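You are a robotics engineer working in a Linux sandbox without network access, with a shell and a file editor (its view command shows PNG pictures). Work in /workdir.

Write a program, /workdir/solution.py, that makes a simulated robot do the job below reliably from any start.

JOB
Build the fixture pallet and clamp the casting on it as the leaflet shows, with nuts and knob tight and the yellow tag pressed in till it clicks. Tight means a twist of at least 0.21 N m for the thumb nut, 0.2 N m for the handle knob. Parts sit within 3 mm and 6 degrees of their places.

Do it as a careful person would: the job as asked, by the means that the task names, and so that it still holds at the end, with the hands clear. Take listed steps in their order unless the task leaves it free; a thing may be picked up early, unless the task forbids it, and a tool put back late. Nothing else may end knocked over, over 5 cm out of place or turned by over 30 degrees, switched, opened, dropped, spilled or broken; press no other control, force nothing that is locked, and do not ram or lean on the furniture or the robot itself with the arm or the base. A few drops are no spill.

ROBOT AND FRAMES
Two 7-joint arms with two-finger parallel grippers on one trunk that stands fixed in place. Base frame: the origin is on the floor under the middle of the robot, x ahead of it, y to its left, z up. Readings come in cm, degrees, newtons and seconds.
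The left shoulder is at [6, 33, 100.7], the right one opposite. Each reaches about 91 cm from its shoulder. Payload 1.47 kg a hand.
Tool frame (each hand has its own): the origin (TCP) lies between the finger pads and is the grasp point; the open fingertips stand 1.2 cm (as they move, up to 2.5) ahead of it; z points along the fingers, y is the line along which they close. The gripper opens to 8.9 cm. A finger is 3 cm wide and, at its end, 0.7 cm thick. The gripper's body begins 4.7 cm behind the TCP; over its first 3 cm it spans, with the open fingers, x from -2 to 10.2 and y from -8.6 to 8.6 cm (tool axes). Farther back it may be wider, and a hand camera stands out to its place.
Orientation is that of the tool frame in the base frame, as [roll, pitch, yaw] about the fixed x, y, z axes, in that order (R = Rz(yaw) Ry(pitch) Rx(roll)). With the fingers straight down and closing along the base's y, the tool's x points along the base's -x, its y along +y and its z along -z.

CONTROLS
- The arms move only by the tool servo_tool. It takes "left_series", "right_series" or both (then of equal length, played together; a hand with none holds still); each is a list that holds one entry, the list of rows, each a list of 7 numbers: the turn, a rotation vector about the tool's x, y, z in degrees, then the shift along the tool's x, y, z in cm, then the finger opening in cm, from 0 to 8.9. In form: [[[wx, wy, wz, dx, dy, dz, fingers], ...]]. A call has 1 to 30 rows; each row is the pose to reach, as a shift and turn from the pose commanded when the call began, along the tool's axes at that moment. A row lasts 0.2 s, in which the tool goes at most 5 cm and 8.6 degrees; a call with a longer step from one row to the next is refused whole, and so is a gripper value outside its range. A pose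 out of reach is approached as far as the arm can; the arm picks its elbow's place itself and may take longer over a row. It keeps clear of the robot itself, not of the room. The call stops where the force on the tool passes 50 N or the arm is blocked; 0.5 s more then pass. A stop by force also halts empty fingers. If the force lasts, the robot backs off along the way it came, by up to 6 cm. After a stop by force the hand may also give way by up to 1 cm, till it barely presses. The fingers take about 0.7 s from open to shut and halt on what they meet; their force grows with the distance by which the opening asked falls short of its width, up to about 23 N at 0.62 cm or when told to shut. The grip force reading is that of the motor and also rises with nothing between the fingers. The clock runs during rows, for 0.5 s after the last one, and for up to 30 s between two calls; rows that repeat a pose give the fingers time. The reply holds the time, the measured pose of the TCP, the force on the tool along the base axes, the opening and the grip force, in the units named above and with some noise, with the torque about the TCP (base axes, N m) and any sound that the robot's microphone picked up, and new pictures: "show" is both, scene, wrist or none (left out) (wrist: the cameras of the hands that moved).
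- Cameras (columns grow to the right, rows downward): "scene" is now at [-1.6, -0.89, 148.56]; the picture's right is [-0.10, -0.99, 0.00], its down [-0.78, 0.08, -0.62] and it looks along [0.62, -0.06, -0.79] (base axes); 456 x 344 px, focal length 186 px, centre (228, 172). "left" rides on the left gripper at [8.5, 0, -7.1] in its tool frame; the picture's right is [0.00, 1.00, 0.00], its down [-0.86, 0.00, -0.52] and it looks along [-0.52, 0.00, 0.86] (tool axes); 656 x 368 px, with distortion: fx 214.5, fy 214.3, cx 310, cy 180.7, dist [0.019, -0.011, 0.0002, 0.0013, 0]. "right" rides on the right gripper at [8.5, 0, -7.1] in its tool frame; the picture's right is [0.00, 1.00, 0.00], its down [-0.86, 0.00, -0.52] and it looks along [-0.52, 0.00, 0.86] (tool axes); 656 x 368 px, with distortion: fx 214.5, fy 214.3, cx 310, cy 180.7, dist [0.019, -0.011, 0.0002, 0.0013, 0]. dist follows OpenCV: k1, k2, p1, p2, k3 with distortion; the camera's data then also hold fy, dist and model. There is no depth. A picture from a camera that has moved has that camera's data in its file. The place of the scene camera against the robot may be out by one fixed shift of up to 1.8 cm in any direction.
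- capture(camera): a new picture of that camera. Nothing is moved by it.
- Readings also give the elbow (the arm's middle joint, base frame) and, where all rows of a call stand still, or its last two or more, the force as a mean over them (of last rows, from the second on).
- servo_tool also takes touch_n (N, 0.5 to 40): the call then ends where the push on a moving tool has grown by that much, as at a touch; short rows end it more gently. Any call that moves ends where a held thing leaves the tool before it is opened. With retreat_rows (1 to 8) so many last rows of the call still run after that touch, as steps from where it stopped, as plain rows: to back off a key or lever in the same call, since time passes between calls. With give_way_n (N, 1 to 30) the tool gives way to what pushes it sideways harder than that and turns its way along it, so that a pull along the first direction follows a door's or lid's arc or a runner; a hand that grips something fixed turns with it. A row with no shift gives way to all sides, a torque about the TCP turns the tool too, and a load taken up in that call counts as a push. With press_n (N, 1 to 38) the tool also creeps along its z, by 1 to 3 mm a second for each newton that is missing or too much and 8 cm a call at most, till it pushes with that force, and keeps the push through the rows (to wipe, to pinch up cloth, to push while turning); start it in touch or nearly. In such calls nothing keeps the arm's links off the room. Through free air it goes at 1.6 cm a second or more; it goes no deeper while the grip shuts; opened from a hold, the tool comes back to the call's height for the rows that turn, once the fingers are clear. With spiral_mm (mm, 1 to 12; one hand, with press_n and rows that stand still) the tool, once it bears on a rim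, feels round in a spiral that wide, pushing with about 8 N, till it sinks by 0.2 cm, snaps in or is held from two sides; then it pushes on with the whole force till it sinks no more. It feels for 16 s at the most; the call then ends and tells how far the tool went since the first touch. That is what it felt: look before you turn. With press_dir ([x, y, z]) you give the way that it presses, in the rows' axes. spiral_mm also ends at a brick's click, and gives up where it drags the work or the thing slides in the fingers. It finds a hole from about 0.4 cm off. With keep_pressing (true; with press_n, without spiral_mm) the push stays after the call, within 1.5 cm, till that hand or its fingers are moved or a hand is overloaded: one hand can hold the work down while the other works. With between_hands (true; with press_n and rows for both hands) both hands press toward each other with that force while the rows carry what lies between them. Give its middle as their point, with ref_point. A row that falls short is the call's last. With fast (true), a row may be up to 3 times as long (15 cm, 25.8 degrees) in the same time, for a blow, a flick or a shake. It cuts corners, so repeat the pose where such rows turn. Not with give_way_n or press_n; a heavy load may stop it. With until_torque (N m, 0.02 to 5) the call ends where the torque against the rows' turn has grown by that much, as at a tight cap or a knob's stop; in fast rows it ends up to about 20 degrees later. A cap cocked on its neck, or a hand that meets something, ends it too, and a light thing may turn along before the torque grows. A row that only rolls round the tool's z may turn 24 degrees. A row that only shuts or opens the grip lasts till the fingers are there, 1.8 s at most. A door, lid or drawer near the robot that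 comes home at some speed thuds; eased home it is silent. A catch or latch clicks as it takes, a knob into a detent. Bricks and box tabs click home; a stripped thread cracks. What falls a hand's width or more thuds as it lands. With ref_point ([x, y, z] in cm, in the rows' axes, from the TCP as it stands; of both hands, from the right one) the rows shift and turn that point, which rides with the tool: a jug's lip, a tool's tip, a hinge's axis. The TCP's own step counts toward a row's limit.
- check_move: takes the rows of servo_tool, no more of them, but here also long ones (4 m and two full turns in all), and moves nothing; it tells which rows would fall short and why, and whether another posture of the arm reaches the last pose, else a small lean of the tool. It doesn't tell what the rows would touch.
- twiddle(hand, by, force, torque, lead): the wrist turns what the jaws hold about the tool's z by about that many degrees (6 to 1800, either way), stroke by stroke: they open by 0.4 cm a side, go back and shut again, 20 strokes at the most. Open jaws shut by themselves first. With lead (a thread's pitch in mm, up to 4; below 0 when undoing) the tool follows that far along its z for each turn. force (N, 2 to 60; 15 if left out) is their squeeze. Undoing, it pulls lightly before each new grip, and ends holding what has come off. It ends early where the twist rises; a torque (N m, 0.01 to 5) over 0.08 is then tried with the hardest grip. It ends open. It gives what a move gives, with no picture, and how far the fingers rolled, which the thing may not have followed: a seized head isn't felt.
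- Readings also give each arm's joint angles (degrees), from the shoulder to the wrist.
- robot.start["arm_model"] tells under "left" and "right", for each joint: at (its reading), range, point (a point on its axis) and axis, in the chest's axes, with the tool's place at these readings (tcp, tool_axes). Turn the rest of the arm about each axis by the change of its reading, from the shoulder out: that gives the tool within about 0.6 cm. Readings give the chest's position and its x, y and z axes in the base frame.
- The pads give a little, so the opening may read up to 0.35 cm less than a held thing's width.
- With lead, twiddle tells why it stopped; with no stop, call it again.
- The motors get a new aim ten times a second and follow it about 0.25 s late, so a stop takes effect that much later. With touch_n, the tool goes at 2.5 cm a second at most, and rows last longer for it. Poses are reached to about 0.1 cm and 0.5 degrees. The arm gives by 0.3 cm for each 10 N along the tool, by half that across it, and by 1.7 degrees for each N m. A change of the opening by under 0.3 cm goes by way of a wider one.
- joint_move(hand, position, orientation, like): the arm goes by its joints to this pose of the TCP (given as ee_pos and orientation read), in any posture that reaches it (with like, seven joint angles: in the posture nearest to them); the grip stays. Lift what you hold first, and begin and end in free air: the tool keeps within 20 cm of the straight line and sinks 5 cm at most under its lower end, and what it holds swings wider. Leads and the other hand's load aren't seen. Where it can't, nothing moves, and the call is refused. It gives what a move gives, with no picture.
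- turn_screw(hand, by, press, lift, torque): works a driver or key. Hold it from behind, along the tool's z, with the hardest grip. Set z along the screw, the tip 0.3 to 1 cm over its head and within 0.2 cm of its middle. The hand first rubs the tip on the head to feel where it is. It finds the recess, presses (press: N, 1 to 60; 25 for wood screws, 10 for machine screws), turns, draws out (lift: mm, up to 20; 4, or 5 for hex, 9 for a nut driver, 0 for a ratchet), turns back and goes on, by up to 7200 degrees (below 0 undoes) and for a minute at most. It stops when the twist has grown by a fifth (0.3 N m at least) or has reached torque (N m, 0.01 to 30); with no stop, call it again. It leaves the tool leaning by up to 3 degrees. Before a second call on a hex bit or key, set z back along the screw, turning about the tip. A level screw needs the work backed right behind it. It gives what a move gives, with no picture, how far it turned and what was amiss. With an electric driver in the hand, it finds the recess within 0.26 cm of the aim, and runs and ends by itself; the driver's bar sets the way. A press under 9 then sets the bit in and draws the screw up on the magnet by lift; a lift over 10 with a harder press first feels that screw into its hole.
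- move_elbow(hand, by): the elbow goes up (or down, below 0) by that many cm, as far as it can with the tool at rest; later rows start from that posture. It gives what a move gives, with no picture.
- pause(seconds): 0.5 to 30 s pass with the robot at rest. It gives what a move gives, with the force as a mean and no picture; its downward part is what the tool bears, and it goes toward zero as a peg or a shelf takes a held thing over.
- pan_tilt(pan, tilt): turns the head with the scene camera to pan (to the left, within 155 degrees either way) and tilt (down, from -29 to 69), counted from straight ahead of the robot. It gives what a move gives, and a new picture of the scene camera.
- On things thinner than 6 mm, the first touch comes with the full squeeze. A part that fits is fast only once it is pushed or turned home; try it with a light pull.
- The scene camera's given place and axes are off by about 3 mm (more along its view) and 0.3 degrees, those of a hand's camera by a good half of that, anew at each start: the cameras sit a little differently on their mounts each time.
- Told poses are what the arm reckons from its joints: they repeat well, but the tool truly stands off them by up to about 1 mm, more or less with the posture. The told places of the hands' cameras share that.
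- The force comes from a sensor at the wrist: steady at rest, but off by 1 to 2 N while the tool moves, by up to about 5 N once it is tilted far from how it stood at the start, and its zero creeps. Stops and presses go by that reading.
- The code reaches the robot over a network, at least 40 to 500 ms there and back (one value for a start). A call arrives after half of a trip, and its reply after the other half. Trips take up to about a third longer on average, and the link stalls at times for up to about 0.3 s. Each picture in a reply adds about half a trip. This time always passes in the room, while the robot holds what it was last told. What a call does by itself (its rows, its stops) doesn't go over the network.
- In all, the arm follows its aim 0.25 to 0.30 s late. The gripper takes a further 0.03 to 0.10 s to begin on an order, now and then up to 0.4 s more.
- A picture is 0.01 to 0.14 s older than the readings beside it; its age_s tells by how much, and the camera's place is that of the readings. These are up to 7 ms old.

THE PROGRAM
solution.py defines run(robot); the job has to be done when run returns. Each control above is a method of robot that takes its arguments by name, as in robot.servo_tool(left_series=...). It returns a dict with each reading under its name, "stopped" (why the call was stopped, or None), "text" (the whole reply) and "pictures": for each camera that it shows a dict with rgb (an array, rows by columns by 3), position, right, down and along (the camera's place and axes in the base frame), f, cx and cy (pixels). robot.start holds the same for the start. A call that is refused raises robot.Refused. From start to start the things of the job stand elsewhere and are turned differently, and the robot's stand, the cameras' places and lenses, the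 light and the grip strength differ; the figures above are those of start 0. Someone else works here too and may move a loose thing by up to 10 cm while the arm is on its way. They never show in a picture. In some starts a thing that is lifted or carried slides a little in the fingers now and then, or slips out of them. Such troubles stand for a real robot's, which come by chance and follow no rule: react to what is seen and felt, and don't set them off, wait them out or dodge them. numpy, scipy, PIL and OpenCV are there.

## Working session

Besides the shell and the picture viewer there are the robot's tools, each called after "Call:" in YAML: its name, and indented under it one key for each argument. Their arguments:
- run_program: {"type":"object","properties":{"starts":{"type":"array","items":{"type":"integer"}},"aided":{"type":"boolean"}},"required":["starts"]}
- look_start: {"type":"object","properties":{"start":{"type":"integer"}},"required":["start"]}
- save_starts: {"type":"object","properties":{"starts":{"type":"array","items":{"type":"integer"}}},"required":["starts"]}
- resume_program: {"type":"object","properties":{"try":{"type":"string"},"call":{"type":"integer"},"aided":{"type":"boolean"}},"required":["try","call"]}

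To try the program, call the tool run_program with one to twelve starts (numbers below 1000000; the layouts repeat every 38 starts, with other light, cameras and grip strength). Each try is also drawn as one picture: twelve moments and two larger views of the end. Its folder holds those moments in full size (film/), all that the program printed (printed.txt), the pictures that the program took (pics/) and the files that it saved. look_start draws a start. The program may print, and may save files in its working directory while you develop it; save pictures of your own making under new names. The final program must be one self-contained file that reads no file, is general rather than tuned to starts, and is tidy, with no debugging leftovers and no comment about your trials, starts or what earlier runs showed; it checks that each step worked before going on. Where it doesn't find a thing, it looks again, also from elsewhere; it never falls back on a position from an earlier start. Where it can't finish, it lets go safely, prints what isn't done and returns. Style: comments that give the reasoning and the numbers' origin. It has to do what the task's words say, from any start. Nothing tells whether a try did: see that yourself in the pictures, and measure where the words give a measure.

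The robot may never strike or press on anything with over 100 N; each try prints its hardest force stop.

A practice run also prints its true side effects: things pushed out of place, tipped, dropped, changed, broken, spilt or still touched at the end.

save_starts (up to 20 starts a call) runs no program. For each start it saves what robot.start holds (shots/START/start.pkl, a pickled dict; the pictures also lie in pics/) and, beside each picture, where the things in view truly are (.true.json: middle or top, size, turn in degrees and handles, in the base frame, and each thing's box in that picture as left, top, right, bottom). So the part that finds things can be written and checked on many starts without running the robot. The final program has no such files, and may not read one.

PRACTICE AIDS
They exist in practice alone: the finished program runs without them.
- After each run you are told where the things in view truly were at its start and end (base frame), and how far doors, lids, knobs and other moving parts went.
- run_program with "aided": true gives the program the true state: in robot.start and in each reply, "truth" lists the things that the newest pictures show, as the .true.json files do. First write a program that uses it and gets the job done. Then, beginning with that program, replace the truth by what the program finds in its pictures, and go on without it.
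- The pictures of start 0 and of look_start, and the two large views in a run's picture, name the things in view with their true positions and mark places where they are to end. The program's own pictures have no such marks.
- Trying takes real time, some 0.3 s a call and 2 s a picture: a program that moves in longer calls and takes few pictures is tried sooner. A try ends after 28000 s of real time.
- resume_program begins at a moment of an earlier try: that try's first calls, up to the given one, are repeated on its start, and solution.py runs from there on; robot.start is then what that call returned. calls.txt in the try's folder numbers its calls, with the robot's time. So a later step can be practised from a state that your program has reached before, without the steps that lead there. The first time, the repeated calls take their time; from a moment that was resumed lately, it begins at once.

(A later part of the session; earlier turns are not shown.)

```bash
cd /workdir; ls; ls dev src; wc -l src/*; cat dev/build.py; cat dev/footer.py
```

```text
dev
pics
runs
shots
solution.py
src
start0
dev:
base0.py
base1.py
build.py
c.sh
cal14.pkl
cam.py
core.py
exp.py
footer.py
j.py
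lib.py
m1.py
m2.py
m3.py
m4.py
mos.py
n.sh
pk.py
rep.py
s.py
t1.py
t10.py
t11.py
t12.py
t13.py
t14.py
t15.py
t16.py
t17.py
t18.py
t19.py
t2.py
t20.py
t21.py
t22.py
t23.py
t24.py
t25.py
t26.py
t27.py
t28.py
t29.py
t3.py
t4.py
t5.py
t6.py
t7.py
t8.py
t9.py
v.py
x1.py
x2.py
x3.py

src:
1_base.py
2_shapes.py
3_vision.py
4_world.py
5_find.py
6_arm.py
7_plan.py
8_job.py
   114 src/1_base.py
   128 src/2_shapes.py
   255 src/3_vision.py
    84 src/4_world.py
   353 src/5_find.py
   222 src/6_arm.py
   300 src/7_plan.py
   668 src/8_job.py
  2124 total
"""build.py final | build.py [steps=0,1,2] [mishaps=3] [state=runs/x/state05.pkl] [extra=file.py]"""
import sys, glob, base64, zlib, pickle
src=''.join(open(f).read() for f in sorted(glob.glob('/workdir/src/[0-9]*.py')))
if sys.argv[1:]==['final']:
    src=''.join(l for l in src.splitlines(True) if not l.rstrip().endswith('# dev'))
else:
    c=dict(a.split('=') for a in sys.argv[1:]); C={}
    if 'steps' in c:
        C['steps']=[i for p in c['steps'].split(',') for i in range(int(p.split('-')[0]),int(p.split('-')[-1])+1)]
    if 'mishaps' in c: C['mishaps']=int(c['mishaps'])
    if 'state' in c:
        b=open(c['state'],'rb').read(); C['state']=base64.b64encode(zlib.compress(b)).decode(); print('resume at call',pickle.loads(b)['n'])
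    src+=f'\nCONFIG = {C!r}\n'+open('/workdir/dev/footer.py').read()
    if 'extra' in c: src+=open(c['extra']).read()
compile(src,'s','exec'); open('/workdir/solution.py','w').write(src); print(len(src.splitlines()),'lines')


# ================================================================ development only
import base64, os, pickle, time, traceback, zlib
np.set_printoptions(precision=2, suppress=True, linewidth=200)
DEV = dict(n=0, t=0.0, snaps=[], sheet=0, mishaps=0, job=None, real=time.time(), cpu=time.process_time())
SHAPES = {s.name: s for s in RESTS}
Thing.__repr__ = lambda t: f'<{t.shape.name} ' + ('?' if t.pose is None else f'{t.place} z{t.pose[:3, 2]} yaw {bearing(t.pose[:3, 0]):.0f} m{t.merit:.2f}' + ' lean' * t.leaning + ' placed' * t.placed) + '>'
World.__repr__ = lambda w: '\n    '.join([f'rack {None if w.rack is None else (w.rack[:3, 3], bearing(w.rack[:3, 0]))} leaflet {w.leaflet[:3, 3]}'] + [repr(t) for t in w.things])
Plan.__repr__ = lambda p: f'{p.thing} {p.side} cost {p.cost:.1f} ' + (f'final {p.final} lean {angle(p.grasp[:3, 2], -Z):.0f}->{angle((p.goal @ inverse(p.hold))[:3, 2], -Z):.0f} w {p.width} hold {p.hold[:3, 3]} goal {p.goal[:3, 3]}' if np.isfinite(p.cost) else '')


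class Spy:
    def __init__(self, robot):
        self.robot, self.start, self.Refused = robot, robot.start, robot.Refused

    def __getattr__(self, name):
        def call(**k):
            short = {a: (f'{len(b[0])}rows last {np.round(b[0][-1], 2).tolist()}' if a.endswith('series') else b) for a, b in k.items() if b != 'none'}
            try:
                r = getattr(self.robot, name)(**k)
            except Exception as e:
                note('REFUSED', name, short, e)
                raise
            DEV['n'] += 1
            DEV['t'] = r.get('time_s', DEV['t'])
            sides = [s for s in SIDES if s + '_series' in k or k.get('hand') == s]
            text = ' | '.join(l for l in r['text'].splitlines() if not l.startswith(('left_', 'right_', 'time_s', 'chest', 'head')) and 'joints allow' not in l)
            DEV['truth'] = r.get('truth') or DEV.get('truth')
            for s in sides:
                arm = DEV['job'].arms[s]
                if arm.held and r.get('truth'):
                    at = pose(np.array(r[s + '_ee_pos']) - arm.error, Rotation.from_euler('xyz', r[s + '_orientation'], degrees=True).as_matrix())
                    text = true_of(arm.held.shape, at @ arm.hold, at[:3, :3]) + ' ' + text
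            with open('calls.log', 'a') as f:
                f.write(f"{DEV['n']} t={DEV['t']} real={time.time() - DEV['real']:.0f} {name} {short} " + ' '.join(
                    f"p={r[s + '_ee_pos']} o={r[s + '_orientation']} F={r[s + '_force']} T={r[s + '_torque']} gap={r[s + '_finger_gap']} j={r[s + '_joint angles']}" for s in sides) + f' {text}\n')
            return r
        return call


def true_of(shape, T, axes=np.eye(3)):
    mine = [t for t in DEV.get('truth') or [] if shape.name in t['name']]
    t = min(mine, key=lambda t: np.linalg.norm(t['centre'] - T[:3, 3]), default=None)
    if t is None or np.linalg.norm(t['centre'] - T[:3, 3]) > 6:
        return ''
    return f"TRUE{(t['centre'] - T[:3, 3]) @ axes} tilt {t['tilt']}/{angle(T[:3, 2], Z):.0f}" + ('' if shape.round else f" yaw {wrap(t['yaw'] - bearing(T[:3, 0]), 36 if shape is CASTING else 180):.0f}")


def note(*a):
    with open('notes.txt', 'a') as f:
        f.write(f"[{DEV['n']} {DEV['t']:.0f}s cpu{time.process_time() - DEV['cpu']:.0f}] " + ' '.join(f'{x:.2f}' if isinstance(x, float) else str(x) for x in a) + '\n')
    if a[0] == 'MISHAP':
        DEV['mishaps'] += 1
        if DEV['mishaps'] >= CONFIG.get('mishaps', 99):
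            raise SystemError('too many mishaps')


def snap(text, shape, T, view, prior=None, size=200):
    k = DEV['sheet'] * 40 + len(DEV['snaps'])
    note(f'  snap{k}', shape.name, text, true_of(shape, T))
    pickle.dump(dict(k=k, text=text, shape=shape.name, T=T, prior=prior, told=view.told, mount=view.mount, free=cv2.imencode('.png', view.open)[1], call=DEV['n']), open('snaps.pkl', 'ab'))
    u, v, d = view.project(T[None, :3, 3])
    half = (shape.radius * 1.3 + .8) * view.K[0, 0] / d[0]
    s = size / 2 / half
    A = np.array([[s, 0, size / 2 - s * u[0]], [0, s, size / 2 - s * v[0]]])
    im = (255 * (cv2.warpAffine(view.rgb[:, :, ::-1], A, (size, size), flags=cv2.INTER_CUBIC) / 255.) ** .8).astype(np.uint8)
    TT, E = shape.facing(T[None], view.eye)
    E = shape.outlines[E]
    u, v, _ = view.project(E[..., :3], TT)
    for a, b, w in zip(u[0], v[0], np.abs(E[..., 3:]).sum(-1)[0]):
        if w:
            cv2.circle(im, (int((a * s + A[0, 2]) * 16), int((b * s + A[1, 2]) * 16)), 12, (255, 0, 255), -1, cv2.LINE_AA, 4)
    for c, w in (((0, 0, 0), 3), ((0, 255, 255), 1)):
        cv2.putText(im, f"{k} c{DEV['n']} {' '.join(text.split()[:2])}", (2, 12), 0, .42, c, w)
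    DEV['snaps'].append(im)
    ims = DEV['snaps'] + [0 * im] * (-len(DEV['snaps']) % 8)
    cv2.imwrite(f"snaps{DEV['sheet']}.jpg", np.vstack([np.hstack(ims[i:i + 8]) for i in range(0, len(ims), 8)]), [cv2.IMWRITE_JPEG_QUALITY, 92])
    if len(DEV['snaps']) == 40:
        DEV['snaps'], DEV['sheet'] = [], DEV['sheet'] + 1


def checkpoint(job, step):
    w = job.world
    state = dict(n=DEV['n'], step=STEPS.index(step), pallet=w.pallet, rack=w.rack, leaflet=w.leaflet,
                 things=[{k: v for k, v in vars(t).items() if k not in ('shape', 'views')} for t in w.things],
                 arms={s: (a.mount, a.error, a.aim, a.opening) for s, a in job.arms.items()})
    pickle.dump(state, open(f"state{state['step']:02d}.pkl", 'wb'))
    note(f"=== step {state['step']} {step.shape.name} real {time.time() - DEV['real']:.0f}")


def restore(job, state):
    job.world = w = World(state['pallet'])
    w.rack, w.leaflet, DEV['n'] = state['rack'], state['leaflet'], state['n']
    for t, d in zip(w.things, state['things']):
        vars(t).update(d)
    for s, a in job.arms.items():
        a.mount, a.error, a.aim, a.opening = state['arms'][s]
        a.read(a.reply)


def begin(job, left):
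    DEV['job'] = job
    if 'steps' in CONFIG:
        left[:] = [STEPS[i] for i in CONFIG['steps']]
    if 'state' in CONFIG:
        state = pickle.loads(zlib.decompress(base64.b64decode(CONFIG['state'])))
        left[:] = [s for s in left if STEPS.index(s) >= state['step']]
        job.survey = lambda: restore(job, state)


_run = run


def run(robot):
    try:
        _run(Spy(robot))
    except Exception:
        note('CRASH', traceback.format_exc())
        print(traceback.format_exc()[-100:])
    note('END real', time.time() - DEV['real'])
    print(f"sim {DEV['t']:.0f} real {time.time() - DEV['real']:.0f} cpu {time.process_time() - DEV['cpu']:.0f} calls {DEV['n']}")
```

```bash
cd /workdir; cat src/1_base.py src/2_shapes.py
```

```text
"""Builds the fixture pallet and clamps the casting on it, in the leaflet's order.

Lengths are in cm, angles in degrees and forces in N. A pose is a 4 x 4 matrix in the base frame.
"""
import contextlib
import functools
import itertools
import re

import cv2
import numpy as np
from scipy.optimize import least_squares
from scipy.spatial.transform import Rotation, Slerp

# ---------------------------------------------------------------- geometry

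X, Y, Z = np.eye(3)
TABLE = 74.0                        # height of the table top
CAMERA = np.array([8.5, 0, -7.1])   # a hand's camera in its tool frame
RANDOM = np.random.default_rng(0)


def unit(v):
    return v / (np.linalg.norm(v, axis=-1, keepdims=True) + 1e-9)


def turn(vector):
    """The rotation matrix (or matrices) for a rotation vector in degrees."""
    return Rotation.from_rotvec(vector, degrees=True).as_matrix()


def turn_of(matrix):
    return Rotation.from_matrix(matrix).as_rotvec(degrees=True)


def pose(place=(0, 0, 0), axes=np.eye(3)):
    """One pose, or a stack of them if places or axes are stacked."""
    place, axes = np.asarray(place, float), np.asarray(axes, float)
    T = np.zeros(np.broadcast_shapes(place.shape[:-1], axes.shape[:-2]) + (4, 4))
    T[..., :3, :3], T[..., :3, 3], T[..., 3, 3] = axes, place, 1
    return T


def spin(axis, degrees):
    """A pose that only turns."""
    return pose(axes=turn(np.multiply.outer(degrees, axis)))


def inverse(T):
    return np.linalg.inv(T)


def apply(T, points):
    return np.asarray(points) @ np.swapaxes(T[..., :3, :3], -1, -2) + T[..., None, :3, 3]


def angle(a, b):
    return np.degrees(np.arccos(np.clip(np.sum(unit(a) * unit(b), -1), -1, 1)))


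def bearing(v):
    return np.degrees(np.arctan2(v[..., 1], v[..., 0]))


def wrap(degrees, period=360):
    return (degrees + period / 2) % period - period / 2


def align(a, b):
    """The shortest rotation vector that takes direction a to b."""
    return unit(np.cross(a, b)) * angle(a, b)[..., None]


def grid(*axes):
    return np.stack(np.meshgrid(*axes, indexing='ij'), -1).reshape(-1, len(axes))


def span(low, high, step):
    return np.linspace(low, high, int(np.ceil((high - low) / step)) + 1)


def box_points(low, high, step):
    """Points on the faces of a box."""
    points = grid(*[span(a, b, step) for a, b in zip(low, high)])
    return points[(np.isclose(points, low) | np.isclose(points, high)).any(1)]


def circle(radius, z, count, x=0, y=0):
    a = np.arange(count) * 2 * np.pi / count
    return np.c_[x + radius * np.cos(a), y + radius * np.sin(a), np.full(count, z)]


def fingertip(opening):
    """How far the fingertips stand ahead of the TCP: they swing on links 5.5 long, from 2.5 to 1.2."""
    return np.sqrt(5.5 ** 2 - ((opening - 1.7) / 2) ** 2) - 3.0


def gripper_boxes(opening):
    """The hand as boxes (low corner, high corner) in the tool frame, as the other hand's camera shows it."""
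    g, t = opening / 2, fingertip(opening)
    finger = [((-1.2, g, t - 0.5), (1.2, g + 0.7, t)),              # the pad's end has cut corners
              ((-1.6, g, t - 1.1), (1.6, g + 0.7, t - 0.4)),
              ((-1.6, g, t - 4.4), (1.6, g + 1.25, t - 1.1)),
              ((-1.7, g, t - 5.6), (1.7, g + 2.7, t - 4.0)),        # knuckle and links
              ((-1.9, min(g, 1.5), -7.0), (1.9, g + 4.3, t - 5.6))]
    mirrored = [((a[0], -b[1], a[2]), (b[0], -a[1], b[2])) for a, b in finger]
    body = [((-2.3, -5.2, -7.7), (2.3, 5.2, -4.7)),
            ((-3.7, -5.2, -15.0), (3.7, 5.2, -7.7)),
            ((-6.0, -2.5, -15.0), (-3.7, 2.5, -8.4)),               # connector
            ((3.7, -2.5, -14.0), (6.8, 2.5, -9.2)),                 # bracket
            ((6.8, -2.4, -12.3), (11.2, 2.4, -6.5)),                # camera
            ((-4.6, -4.6, -30.0), (4.6, 4.6, -15.0))]               # wrist
    return np.array(finger + mirrored + body)


# ---------------------------------------------------------------- the parts

class Shape:
    """A part's model, about the middle of its bounding box, with z as its axis.

    solids: cylinders (radius, bottom, top) and boxes ((half x, half y), bottom, top).
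    rims: circles (radius, z) or (radius, z, x, y) that show as edges.
    inside: points that show the part's colour from any side.
    ball: (radius, z) of a sphere on the axis.  lines: straight edges other than those of the boxes.
    """

    def __init__(self, name, colour, solids, rims, inside, round=True, ball=None, lines=(), step=0.3):
        self.name, self.colour, self.solids, self.round, self.ball = name, colour, solids, round, ball
        self.inside = np.array(inside, float)
        lines, surface = list(lines), []
        for size, low, high in solids:
            if np.ndim(size):
                corners = grid((-size[0], size[0]), (-size[1], size[1]), (low, high))
                lines += [(a, b) for a, b in itertools.combinations(corners, 2) if (a != b).sum() == 1]
                surface.append(box_points(corners[0], corners[-1], 0.8))
            else:
                # Seen from +x, as facing() arranges, a cylinder's sides lie at +-y.
                lines += [((0, y, low), (0, y, high)) for y in (-size, size) if round]
                surface += [circle(size, z, int(6 + 7 * size)) for z in span(low, high, 0.8)]
                surface += [circle(r, high, int(1 + 7 * r)) for r in np.arange(0, size, 0.9)]
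        if ball:
            surface += [circle(ball[0] * np.cos(a), ball[1] + ball[0] * np.sin(a), 10) for a in (0, np.pi / 4, np.pi / 2)]
        self.surface = np.vstack(surface)
        self.radius = np.linalg.norm(self.surface, axis=1).max()
        self.low, self.high = self.surface[:, 2].min(), self.surface[:, 2].max()

        def ring(radius, middle, axes=np.eye(3)):
            points = circle(radius, 0, max(10, int(2 * np.pi * radius / step)))
            return np.c_[points @ axes.T + middle, np.cross(Z, points) @ axes.T * 2 * np.pi / len(points)]

        # Each row of an outline is a point and the short step along the edge that it stands for.
        edges = [ring(radius, (*(middle or (0, 0)), z)) for radius, z, *middle in rims]
        for a, b in np.array(lines, float):
            n = int(np.ceil(np.linalg.norm(b - a) / step))
            edges.append([(*(a + (b - a) * (i + 0.5) / n), *((b - a) / n)) for i in range(n)])
        edges, outlines = np.vstack(edges), []
        for up, about in grid(np.arange(-90, 91, 6), [0] if round else np.arange(15, 360, 30)):
            towards = turn(Z * about) @ turn(Y * (90 - up))
            rows = np.vstack([edges, ring(ball[0], Z * ball[1], towards)]) if ball else edges
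            rays = unit(20 * towards[:, 2] - rows[:, :3]) * np.geomspace(0.15, 6, 14)[:, None, None]
            outlines.append(rows[~self.holds(rows[:, :3] + rays, -0.07).any(0)])
        self.outlines = np.zeros((len(outlines), max(map(len, outlines)), 6), np.float32)
        for padded, rows in zip(self.outlines, outlines):
            padded[:len(rows)] = rows

    def holds(self, points, margin=0):
        """Which points, given in the part's frame, lie inside it."""
        x, y, z = np.moveaxis(points, -1, 0)
        radius = np.hypot(x, y)
        within = [(z > low - margin) & (z < high + margin) &
                  ((abs(x) < size[0] + margin) & (abs(y) < size[1] + margin) if np.ndim(size) else radius < size + margin)
                  for size, low, high in self.solids]
        return np.any(within + ([np.hypot(radius, z - self.ball[1]) < self.ball[0] + margin] if self.ball else []), 0)

    def facing(self, poses, eye):
        """The poses, with round parts turned to face the eye, and which of the outlines shows from there."""
        local = np.einsum('nij,ni->nj', poses[:, :3, :3], eye - poses[:, :3, 3])
        up = np.round((180 - angle(local, Z)) / 6).astype(int)
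        if not self.round:
            return poses, 12 * up + (bearing(local) // 30).astype(int) % 12
        (c, s), turned = unit(local[:, :2] + 1e-6).T[..., None], poses.copy()
        turned[..., 0], turned[..., 1] = c * poses[..., 0] + s * poses[..., 1], c * poses[..., 1] - s * poses[..., 0]
        return turned, up


def rings(radius, *heights):
    return np.vstack([circle(radius, z, 6) for z in heights])


# Colours by log red/green, log blue/green and log brightness against the table. The bounds are wide,
# since cast and exposure differ from picture to picture.
COLOURS = {
    'red': lambda r, b, v: ramp(r, 0.5, 0.8) * ramp(b, -0.5, -0.35),
    'orange': lambda r, b, v: ramp(r, 0.3, 0.5) * ramp(-b, 0.15, 0.3),
    'yellow': lambda r, b, v: ramp(-b, 0.35, 0.7) * ramp(-r, -0.45, -0.3),
    'brass': lambda r, b, v: ramp(-b, 0.15, 0.35) * ramp(b, -1.15, -0.8) * ramp(-r, -0.45, -0.3),
    'olive': lambda r, b, v: ramp(-b, 0.02, 0.09) * ramp(-v, -0.15, 0.05) * ramp(b, -0.45, -0.3),
    'blue': lambda r, b, v: ramp(b - r, 0.3, 0.55),
    'dark': lambda r, b, v: ramp(-v, 0.35, 0.7),
    'steel': lambda r, b, v: ramp(r - b, -0.9, -0.6) * ramp(b - r, -0.6, -0.35) * ramp(v, -1.2, -0.85),
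    'light': lambda r, b, v: ramp(-abs(b - r), -0.45, -0.25) * ramp(v, -0.6, -0.3),
}
BRIGHT = ('red', 'orange', 'yellow', 'brass')

# Sizes as measured with the hand cameras and the finger gap.
POST = Shape('rest post', 'steel', [(1.05, -2.2, 3.3), (0.58, -3.3, -2.2)],
             [(1.0, 3.28), (1.12, -2.15), (0.55, -3.3)], rings(0.4, -1.2, 0.6, 2.4, 3.2))
TAG = Shape('tag', 'yellow', [(1.2, -0.25, 0.85), (0.8, -0.85, -0.25)], [(1.15, 0.83), (1.17, -0.25), (0.78, -0.85)],
            np.vstack([rings(0.7, 0.4), rings(0.1, 0.7)]), step=0.2)
DATUM = Shape('datum ball', 'dark', [(0.9, -1.6, -0.1), (0.56, -2.7, -1.6), (0.3, -0.1, 1.0)],
              [(0.88, -0.1), (0.88, -1.6), (0.55, -2.68)], rings(0.45, -1.5, -0.9), ball=(0.87, 1.82), step=0.2)
PILLAR = Shape('centre pillar', 'red', [(1.78, -2.3, 2.3)],
               [(r, z) for r in (1.77, 0.46) for z in (-2.28, 2.28)], rings(1.3, -1.8, 0, 1.8))
SPIGOT = Shape('locating spigot', 'light', [(3.95, -1.45, -0.3), (3.5, -0.3, 0.2), (1.7, 0.2, 1.45)],
               [(3.95, -1.45), (3.93, -0.32), (3.5, 0.2), (1.7, 0.2), (1.62, 1.42), (0.37, 1.42), (0.4, -1.45)],
               rings(2.6, 0), step=0.45)
NUT = Shape('thumb nut', 'brass', [(1.38, -0.2, 0.8), (0.82, -0.8, -0.2)],
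            [(1.35, 0.72), (1.35, -0.17), (0.8, -0.78), (0.43, 0.76), (0.43, -0.78)],
            np.vstack([rings(1.05, 0.05, 0.55), rings(0.55, -0.55)]), step=0.22)
BLOCK = Shape('handle block', 'olive', [((4.7, 2.4), -1.1, 1.1)],
              [(0.48, z, x, 0) for x in (-3.2, 0, 3.2) for z in (-1.08, 1.08)],
              grid((-4, -1.6, 1.6, 4), (-1.6, 1.6), [0.5]), round=False, step=0.45)
KNOB = Shape('handle knob', 'steel', [(1.35, -0.2, 1.15), (1.0, 1.15, 1.55), (0.92, -1.55, -0.2)],
             [(1.0, 1.52), (1.33, 1.13), (1.32, -0.18), (0.92, -1.55)], rings(0.6, 1.0), step=0.22)
SLEEVE = Shape('clamp sleeve', 'steel', [(0.9, -4.45, 4.45)],
               [(r, z) for r in (0.89, 0.44) for z in (-4.43, 4.43)], rings(0.4, -3, 0, 2.5))
LUGS = circle(10.3, 1.7, 10)
CASTING = Shape('casting', 'light', [(9.4, -1.7, -1.2)],
                [(10.0, 1.7), (9.1, 1.7), (4.0, -0.8), (4.72, -0.8)] + [(0.28, 1.7, x, y) for x, y, _ in LUGS],
                rings(6.5, -1), round=False, step=0.6)
FINGER = Shape('clamp finger', 'orange', [((2.4, 0.9), -0.5, 0.5)], [(0.45, z, -1.1, 0) for z in (-0.5, 0.5)],
               grid((-2.0, 0, 1, 2.0), (-0.5, 0.5), [0]), round=False, step=0.22)
WASHER = Shape('clamp washer', 'steel', [(1.15, -0.25, 0.25)],
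               [(r, z) for r in (1.14, 0.48) for z in (-0.25, 0.25)], rings(0.8, 0), step=0.2)

RACK_HOLES = np.array([[12, 10.5], [4.5, 10.5], [4.5, 3.5], [4.5, -3.5], [4.5, -10.5], [-3, -10.5]])
RACK_PINS = grid((-11.5, 12), (-3.5, -10.5))
RACK = Shape('rack', 'blue', [((15.5, 13.5), -0.8, 0.8)], [(0.72, 0.8, x, y) for x, y in RACK_HOLES],
             grid(span(-14, 14, 4), span(-12, 12, 4), [0.8]), round=False, step=1.0)
LEAFLET = Shape('leaflet', 'light', [((15.4, 21), -0.05, 0.05)], [],
                grid((-14.5, -4.8, 13), span(-20.5, 20.5, 4), [0]), round=False, step=1.5)
```

```bash
cd /workdir; cat src/3_vision.py src/4_world.py
```

```text
# ---------------------------------------------------------------- pictures

def ramp(value, low, high):
    return np.clip((value - low) / (high - low), 0, 1)


def blur(image, sigma):
    return cv2.GaussianBlur(image, (0, 0), sigma)


def sample(image, u, v):
    return cv2.remap(image, u.astype(np.float32), v.astype(np.float32), cv2.INTER_LINEAR)


def edge_field(image):
    """Edge strength and direction as a vector at twice the angle, so that dark-on-light equals light-on-dark.

    It is divided by the contrast nearby: faint steel on the grey table then counts like orange on blue.
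    """
    dx, dy = (cv2.Scharr(image, -1, *d, scale=1 / 32) for d in ((1, 0), (0, 1)))
    xx, xy, yy = ((a * b).sum(2) for a, b in ((dx, dx), (dx, dy), (dy, dy)))
    contrast = blur(xx + yy, 2.5) + 3 * np.median((xx + yy)[::4, ::4]) + 0.5
    return np.dstack([xx - yy, 2 * xy]) / (2 * contrast[..., None])


class View:
    """One picture, freed of distortion, with its camera's pose and the maps that shapes are matched against."""

    def __init__(self, picture, mount=None, opening=None):
        self.K = np.array([[picture['f'], 0, picture['cx']], [0, picture.get('fy', picture['f']), picture['cy']],
                           [0, 0, 1.]])
        size = picture['rgb'].shape[1::-1]
        maps = cv2.initUndistortRectifyMap(self.K, np.array(picture.get('dist', [0] * 5), float), None, self.K,
                                           size, cv2.CV_32FC1)
        self.rgb = cv2.remap(np.asarray(picture['rgb']), *maps, cv2.INTER_CUBIC, borderMode=cv2.BORDER_REPLICATE)
        self.told = pose(picture['position'], np.transpose([picture['right'], picture['down'], picture['along']]))
        self.mount = np.eye(4) if mount is None else mount
        free = np.zeros(size[::-1], np.uint8)
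        free[3:-3, 3:-3] = 1
        if opening is not None:
            free[-24:] = 0          # the gripper's body
            self.hide_fingers(free, opening)
        self.free = self.open = free      # free of the gripper; and also of tall things in the way

    @property
    def pose(self):
        return self.told @ self.mount

    @property
    def eye(self):
        return self.pose[:3, 3]

    def hide_fingers(self, free, opening):
        axes = np.array([[0, 1, 0], [-0.857, 0, -0.515], [-0.515, 0, 0.857]])   # the camera in the tool frame
        for low, high in gripper_boxes(opening)[:10]:
            q = (grid(*zip(low, high)) - CAMERA) @ axes.T @ self.K.T
            cv2.fillConvexPoly(free, cv2.convexHull(np.round(q[:, :2] / q[:, 2:]).astype(np.int32)), 0)
        free[:] = cv2.erode(free, np.ones((7, 7), np.uint8))

    def project(self, points, T=None):
        """Column, row and depth of points given in the base frame, or in the frames T."""
        M = (self.K @ inverse(self.pose)[:3] @ (np.eye(4) if T is None else T)).astype(np.float32)
        q = M[..., :3] @ np.swapaxes(np.asarray(points, np.float32), -1, -2) + M[..., 3:]
        depth = np.maximum(q[..., 2, :], 0.1)
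        return q[..., 0, :] / depth, q[..., 1, :] / depth, depth

    def sees(self, points):
        u, v, depth = self.project(np.reshape(points, (-1, 3)))
        rows, columns = self.free.shape
        return (depth > 3) & (self.open[np.clip(v, 0, rows - 1).astype(int), np.clip(u, 0, columns - 1).astype(int)] > 0)

    def hide(self, bodies):
        self.open = self.free.copy()
        for points in bodies:
            u, v, depth = self.project(points)
            if depth.min() > 2:
                outline = cv2.convexHull(np.c_[u, v].astype(np.int32))
                cv2.fillConvexPoly(self.open, outline, 0)
                cv2.polylines(self.open, [outline], True, 0, 5)

    def from_above(self, middle, half, scale):
        """Grey picture of a level square round middle; rows run along x and columns along y."""
        a = np.arange(-int(half * scale), int(half * scale) + 1) / scale
        u, v, _ = self.project(grid(a, a, [0]) + middle)
        return sample(self.rgb, u.reshape(len(a), -1), v.reshape(len(a), -1)).astype(np.float32).mean(2)

    # Each map takes up to 3 MB, so only about as many are kept as one search of the table's 18 pictures needs.

    @functools.lru_cache(60)
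    def edges(self, softness, kind):
        """The edges and whether a pixel is free, as suits a 'plain', a 'coloured' or a 'glaring' part."""
        if softness:
            gain = np.float32([np.hypot(1, softness / 1.1)] * 2 + [1])      # makes up for what the blur takes
            return blur(self.edges(0, kind), softness) * gain
        image = self.rgb.astype(np.float32)
        if kind == 'glaring':       # the streak along a lying steel bar would pass for its side
            grey = image.mean(2)
            table = cv2.medianBlur(cv2.resize(grey, None, fx=1 / 8, fy=1 / 8, interpolation=cv2.INTER_AREA).astype(np.uint8), 9)
            table = np.maximum(cv2.resize(table, grey.shape[::-1]), np.median(grey[::4, ::4]))
            image *= np.minimum(1, 1.05 * table / (grey + 0.01))[..., None]
        field = edge_field(blur(image, 0.7))
        if kind == 'coloured':      # edges of hue know neither shadow nor glare
            field = 0.7 * field + 0.4 * edge_field(blur(self.balanced()[..., :2] * 150, 0.7))
        return np.dstack([field * self.free[..., None], self.free]).astype(np.float32)

    @functools.lru_cache(20)
    def balanced(self):
        """Log red/green, log blue/green and log brightness, each against the grey of the surroundings."""
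        r, g, b = cv2.split(np.log(blur(self.rgb.astype(np.float32), 0.7) + 8))
        planes = np.dstack([r - g, b - g, np.maximum(r, np.maximum(g, b))])
        some = planes[::4, ::4][self.free[::4, ::4] > 0]
        grey = some[(np.abs(some[:, 0] - some[:, 1]) < 0.4) & (some[:, 2] > 4.5)]
        return planes - (np.median(grey, 0) if len(grey) > 200 else np.float32([0, 0, 5.1]))

    @functools.lru_cache(20)
    def colour(self, name):
        """How well each pixel fits a colour, 0 to 1, paired with whether it is free of the gripper."""
        return np.dstack([COLOURS[name](*cv2.split(self.balanced())) * self.free, self.free]).astype(np.float32)

    @functools.lru_cache(20)
    def redness(self):
        return np.dstack([blur(self.balanced()[..., 0], 1.0), self.free]).astype(np.float32)

    def busy(self):
        """The density of edges round each pixel."""
        return blur(np.linalg.norm(self.edges(1.5, 'plain')[..., :2], axis=2) ** 2, 6)

    def around(self, name):
        """The share of a colour and the density of edges round each pixel, and whether it is free."""
        return np.dstack([blur(self.colour(name)[..., 0], 3), self.busy, self.free]).astype(np.float32)


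def lying_bar(shape, poses):
    return shape in (POST, SLEEVE) and abs(poses[0, 2, 2]) < 0.6


def match(shape, poses, views, softness=0, thin=1):
    """For each pose: how well the shape's outline lies on edges, how well its colour fits, and the pixels of outline seen."""
    sums = np.zeros((4, len(poses)))
    kind = 'coloured' if shape.colour in BRIGHT else 'glaring' if lying_bar(shape, poses) else 'plain'
    for view in views:
        shown = np.flatnonzero(view.sees(poses[:, :3, 3])) if len(poses) > 500 else np.arange(len(poses))
        for chunk in np.array_split(shown, len(shown) // 1000 + 1) if len(shown) else []:
            T, which = shape.facing(poses[chunk], view.eye)
            edges = shape.outlines[which, ::thin]
            u, v, depth = view.project(edges[..., :3], T)
            du, dv, _ = view.project(edges[..., :3] + edges[..., 3:], T)
            du, dv = du - u, dv - v
            length = np.hypot(du, dv) + 1e-6
            found = sample(view.edges(softness, kind), u, v)
            weight = length * thin * (depth > 3)
            along = (found[..., 0] * (dv * dv - du * du) - found[..., 1] * 2 * du * dv) / length ** 2
            sums[:2, chunk] += (weight * along).sum(1), (weight * found[..., 2]).sum(1)
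            u, v, depth = view.project(shape.inside, T)
            sums[2:, chunk] += (sample(view.colour(shape.colour), u, v) / depth[..., None]).sum(1).T
    # The added 30 pixels of outline keep a scrap at the picture's border from scoring high.
    return sums[0] / (sums[1] + 30), sums[2] / (sums[3] + 1e-6), sums[1]


def warmth(shape, poses, views):
    """How clearly a lying steel bar stands out on both sides.

    Its outline drowns in its own shadow and glare, but it mirrors the room and so is some 3 % redder than the table.
    """
    radius, low, high = shape.solids[0]
    points = grid([0], np.array([-1.6, -0.45, 0.45, 1.6]) * radius, np.linspace(low + 0.3, high - 0.3, 6))
    sums = np.zeros((2, len(poses)))
    for view in views:
        shown = np.flatnonzero(view.sees(poses[:, :3, 3]))
        for chunk in np.array_split(shown, len(shown) // 5000 + 1) if len(shown) else []:
            u, v, depth = view.project(points, shape.facing(poses[chunk], view.eye)[0])
            red, free = np.moveaxis(sample(view.redness(), u, v).reshape(-1, 4, 6, 2), -1, 0)
            sides = np.clip((red[:, 1:3].mean(1, keepdims=True) - red[:, ::3]) / 0.025, -0.5, 1)
            weight = free.min(1) / depth.mean(1, keepdims=True)
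            sums[:, chunk] += (weight * (sides.mean(1) + sides.min(1)) / 2).sum(1), weight.sum(1)
    return sums[0] / (sums[1] + 0.05)


def unevenness(shape, poses, views):
    """The spread of log brightness over the top of a nut or the tag: up to 0.05 on the flat head, twice that or more
    if the part is upturned. The outline fits about as well either way up.
    """
    points = np.vstack([circle(radius, shape.high, 14) for radius in ((0.68, 0.82, 0.96) if shape is NUT else (0.3, 0.6, 0.85))])
    sums = np.zeros((2, len(poses)))
    for view in views:
        u, v, depth = view.project(points, poses)
        weight = sample(view.open, u, v).min(1) / depth.mean(1)
        sums += weight * np.minimum(sample(view.balanced()[..., 2], u, v).std(1), 0.15), weight
    return sums[0] / (sums[1] + 1e-6)


def merit(shape, poses, views, softness=0, thin=1, held=False):
    """About 0.5 to 0.9 for a part that is really there, and up to 0.35 for chance."""
    edge, colour, _ = match(shape, poses, views, softness, thin)
    score = edge + 0.6 * (np.minimum(colour, 0.85) - 0.85)
    if lying_bar(shape, poses) and not held:
        score += 0.5 * (warmth(shape, poses, views) - 0.35)
    if shape in (NUT, TAG) and not softness and poses[0, 2, 2] > 0.9:
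        score -= 2 * np.maximum(unevenness(shape, poses, views) - 0.05, 0)
    return score + 0.1 * (shape is NUT and poses[0, 2, 2] < -0.9)      # the glare on its bevel blurs the edges


def fit(shape, start, views, reach, axes=np.eye(3), rounds=7, cost=None, held=False):
    """The best pose near start, by cross-entropy search, and its merit.

    reach holds the spreads of shift and turn along the given axes; a zero keeps that freedom fixed.
    cost gives a penalty for poses that are unlikely.
    """
    reach = np.array(reach, float)
    loose = np.flatnonzero(reach)
    mean, spread = np.zeros(len(loose)), np.diag(reach[loose] ** 2)
    pixel = min(np.linalg.norm(v.eye - start[:3, 3]) / v.K[0, 0] for v in views)
    lever = np.array([1, 1, 1] + [np.radians(shape.radius) * 0.6] * 3)[loose] / pixel

    def moved(steps):
        full = np.zeros((len(steps), 6))
        full[:, loose] = steps
        return pose(start[:3, 3] + full[:, :3] @ axes.T, turn(full[:, 3:] @ axes.T) @ start[:3, :3])

    for left in range(rounds, 0, -1):
        pixels = np.sqrt(np.mean(np.diag(spread) * lever ** 2))
        softness = 0 if left < 3 or pixels < 1.5 else 1.5 if pixels < 4 else 3
        steps = RANDOM.multivariate_normal(mean, spread, 30 * len(loose))
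        poses = moved(steps)
        score = merit(shape, poses, views, softness, 2 if softness else 1, held) - (cost(poses) if cost else 0)
        best = steps[np.argsort(-score)[:4 * len(loose)]]
        mean, spread = best.mean(0), 0.15 * spread + np.cov(best.T, bias=True)
    best = moved([mean])
    if shape in (CASTING, FINGER) and reach[5]:
        best[0] = (by_lugs if shape is CASTING else by_hole)(best[0], views)
    return best[0], merit(shape, best, views, held=held)[0] - (cost(best)[0] if cost else 0)


def by_lugs(T, views):
    """The casting's pose, turned so that the lugs' dark holes lie amid their bright rims; its outline hardly tells."""
    poses, score = T @ spin(Z, np.arange(-18, 18, 0.5)), 0
    points = (LUGS[:, None] + np.vstack([[0, 0, 0], circle(0.42, 0, 6)])).reshape(-1, 3)
    for view in views:
        u, v, _ = view.project(points, poses)
        light, free = (sample(image, u, v).reshape(len(poses), -1, 7) for image in (view.balanced()[..., 2], view.open))
        score += (np.clip(light[..., 1:].mean(2) - light[..., 0], -0.3, 0.6) * free.min(2)).sum(1)
    return poses[np.argmax(score)]


def by_hole(T, views):
    """The clamp finger's pose, turned end for end if its face is clearly less even where the hole should not be."""
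    poses, uneven = T @ spin(Z, [0, 180]), np.zeros(2)
    for view in views:
        facing = unit(view.eye - T[:3, 3]) @ T[:3, 2]
        u, v, depth = view.project(np.vstack([circle(r, 0.5 * np.sign(facing), 8, -1.1) for r in (0.1, 0.35, 0.6)]), poses)
        uneven += sample(view.balanced(), u, v).std(1).sum(1) * sample(view.open, u, v).min() * facing ** 2 / depth.mean()
    return poses[int(uneven[1] > 1.15 * uneven[0])]


# ---------------------------------------------------------------- the pallet

PLATE = 77.2        # height of the pallet's top
# The bushes in the pallet's frame (x away from the robot), with the radii of their bright rings.
BUSHES = np.array([[7.4, 4.0, 0], [7.4, -4.0, 0], [-7.4, 4.0, 0], [-7.4, -4.0, 0], [10.6, -6.6, 0], [-10.4, 6.2, 0]])
BUSH_RINGS = [(0.62, 1.03)] * 5 + [(0.85, 1.25)]


def peak(score):
    """Where a map is highest, to a fraction of a cell, counted from its middle; None if on its border."""
    i, j = np.unravel_index(score.argmax(), score.shape)
    if not (0 < i < score.shape[0] - 1 and 0 < j < score.shape[1] - 1):
        return None
    shift = [0.5 * (a - c) / (a - 2 * b + c - 1e-9) for a, b, c in (score[i - 1:i + 2, j], score[i, j - 1:j + 2])]
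    return np.array([i, j]) + shift - (np.array(score.shape) - 1) / 2


def rough_pallet(scene):
    """The pallet within about 3 cm, as the dark plate with its tongue in the head's picture."""
    middle = np.array([60, 5, PLATE])
    template = np.ones((82, 47), np.float32)        # 2 cells a cm, centred on the plate
    template[16:66, 6:41] = template[5:16, 14:33] = 0
    score = cv2.matchTemplate(np.log(scene.from_above(middle, 48, 2) + 10), template[:72], cv2.TM_CCOEFF_NORMED)
    found = peak(score)
    if found is None or score.max() < 0.5:
        return None
    return pose(middle + np.r_[found / 2 + (2.5, 0), 0])


def sight_bushes(view, pallet, slack):
    """The pixels of the bushes that show whole within slack of where they are expected."""
    sightings = []
    for k, place in enumerate(apply(pallet, BUSHES)):
        if view.sees(place + circle(1.6, 0, 6)).all() and angle(view.eye - place, Z) < 58:
            inner, outer = BUSH_RINGS[k]
            a = np.arange(-int(12 * outer + 5), int(12 * outer + 5) + 1) / 12
            radius = np.hypot(*np.meshgrid(a, a))
            template = blur(((radius > inner) & (radius < outer)).astype(np.float32), 1.2)
            score = cv2.matchTemplate(view.from_above(place, outer + 0.45 + slack, 12), template, cv2.TM_CCOEFF_NORMED)
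            found = peak(score)
            if found is not None and score.max() > 0.8:
                u, v, _ = view.project([place + np.r_[found / 12, 0]])
                sightings.append((k, u[0], v[0]))
    return sightings


def small(step):
    """A pose from a shift and a turn."""
    return pose(step[:3], turn(step[3:6]))


def calibrate(views, pallet):
    """Finds the pallet and how each camera truly sits on its hand, from the bushes seen at many turns of the wrists.

    views maps each hand to its views, which get the corrected mounts. Returns the pallet, what each arm's own
    error adds to its place, and the number of sightings by the worse camera.
    """
    def unpack(v):
        return pose(pallet[:3, 3] + v[:3], turn(Z * v[3]) @ pallet[:3, :3]), v[4:16].reshape(2, 6), v[16:].reshape(2, 3)

    def misses(v):
        place, mounts, errors = unpack(v)
        # The cameras are off by about 0.2 cm and 0.2 degrees, the arms by up to 0.1 cm, a sighting by 0.3 pixels.
        rows = [v[4:16] / 0.2, v[16:] / 0.06, [(place[2, 3] - PLATE) / 0.03]]
        for side, mount, error in zip(views, mounts, errors):
            for view, sightings in seen[side]:
                view.mount = small(mount)
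                u, w, _ = view.project(apply(place, BUSHES[sightings[:, 0].astype(int)]) + error)
                rows += [(u - sightings[:, 1]) / 0.3, (w - sightings[:, 2]) / 0.3]
        return np.concatenate(rows)

    # Bushes lie 3.7 cm apart at the least, so first try starts that are near enough not to mix them up.
    starts = [pose(np.r_[shift, 0]) @ pallet for shift in grid((-3, -1.5, 0, 1.5, 3), (-1.5, 0, 1.5))]
    pallet = max(starts, key=lambda T: sum(len(sight_bushes(v, T, 1.1)) for side in views for v in views[side]))
    for slack in (1.3, 0.4):
        seen = {side: [(v, np.array(s)) for v in views[side] if (s := sight_bushes(v, pallet, slack))] for side in views}
        result = least_squares(lambda v: misses(v - 10), np.full(22, 10.), loss='soft_l1', diff_step=1e-3)
        pallet, mounts, errors = unpack(result.x - 10)
        for side, mount in zip(views, mounts):
            for view in views[side]:
                view.mount = small(mount)
    return pallet, dict(zip(views, errors)), min(sum(len(s) for _, s in seen[side]) for side in views)
```

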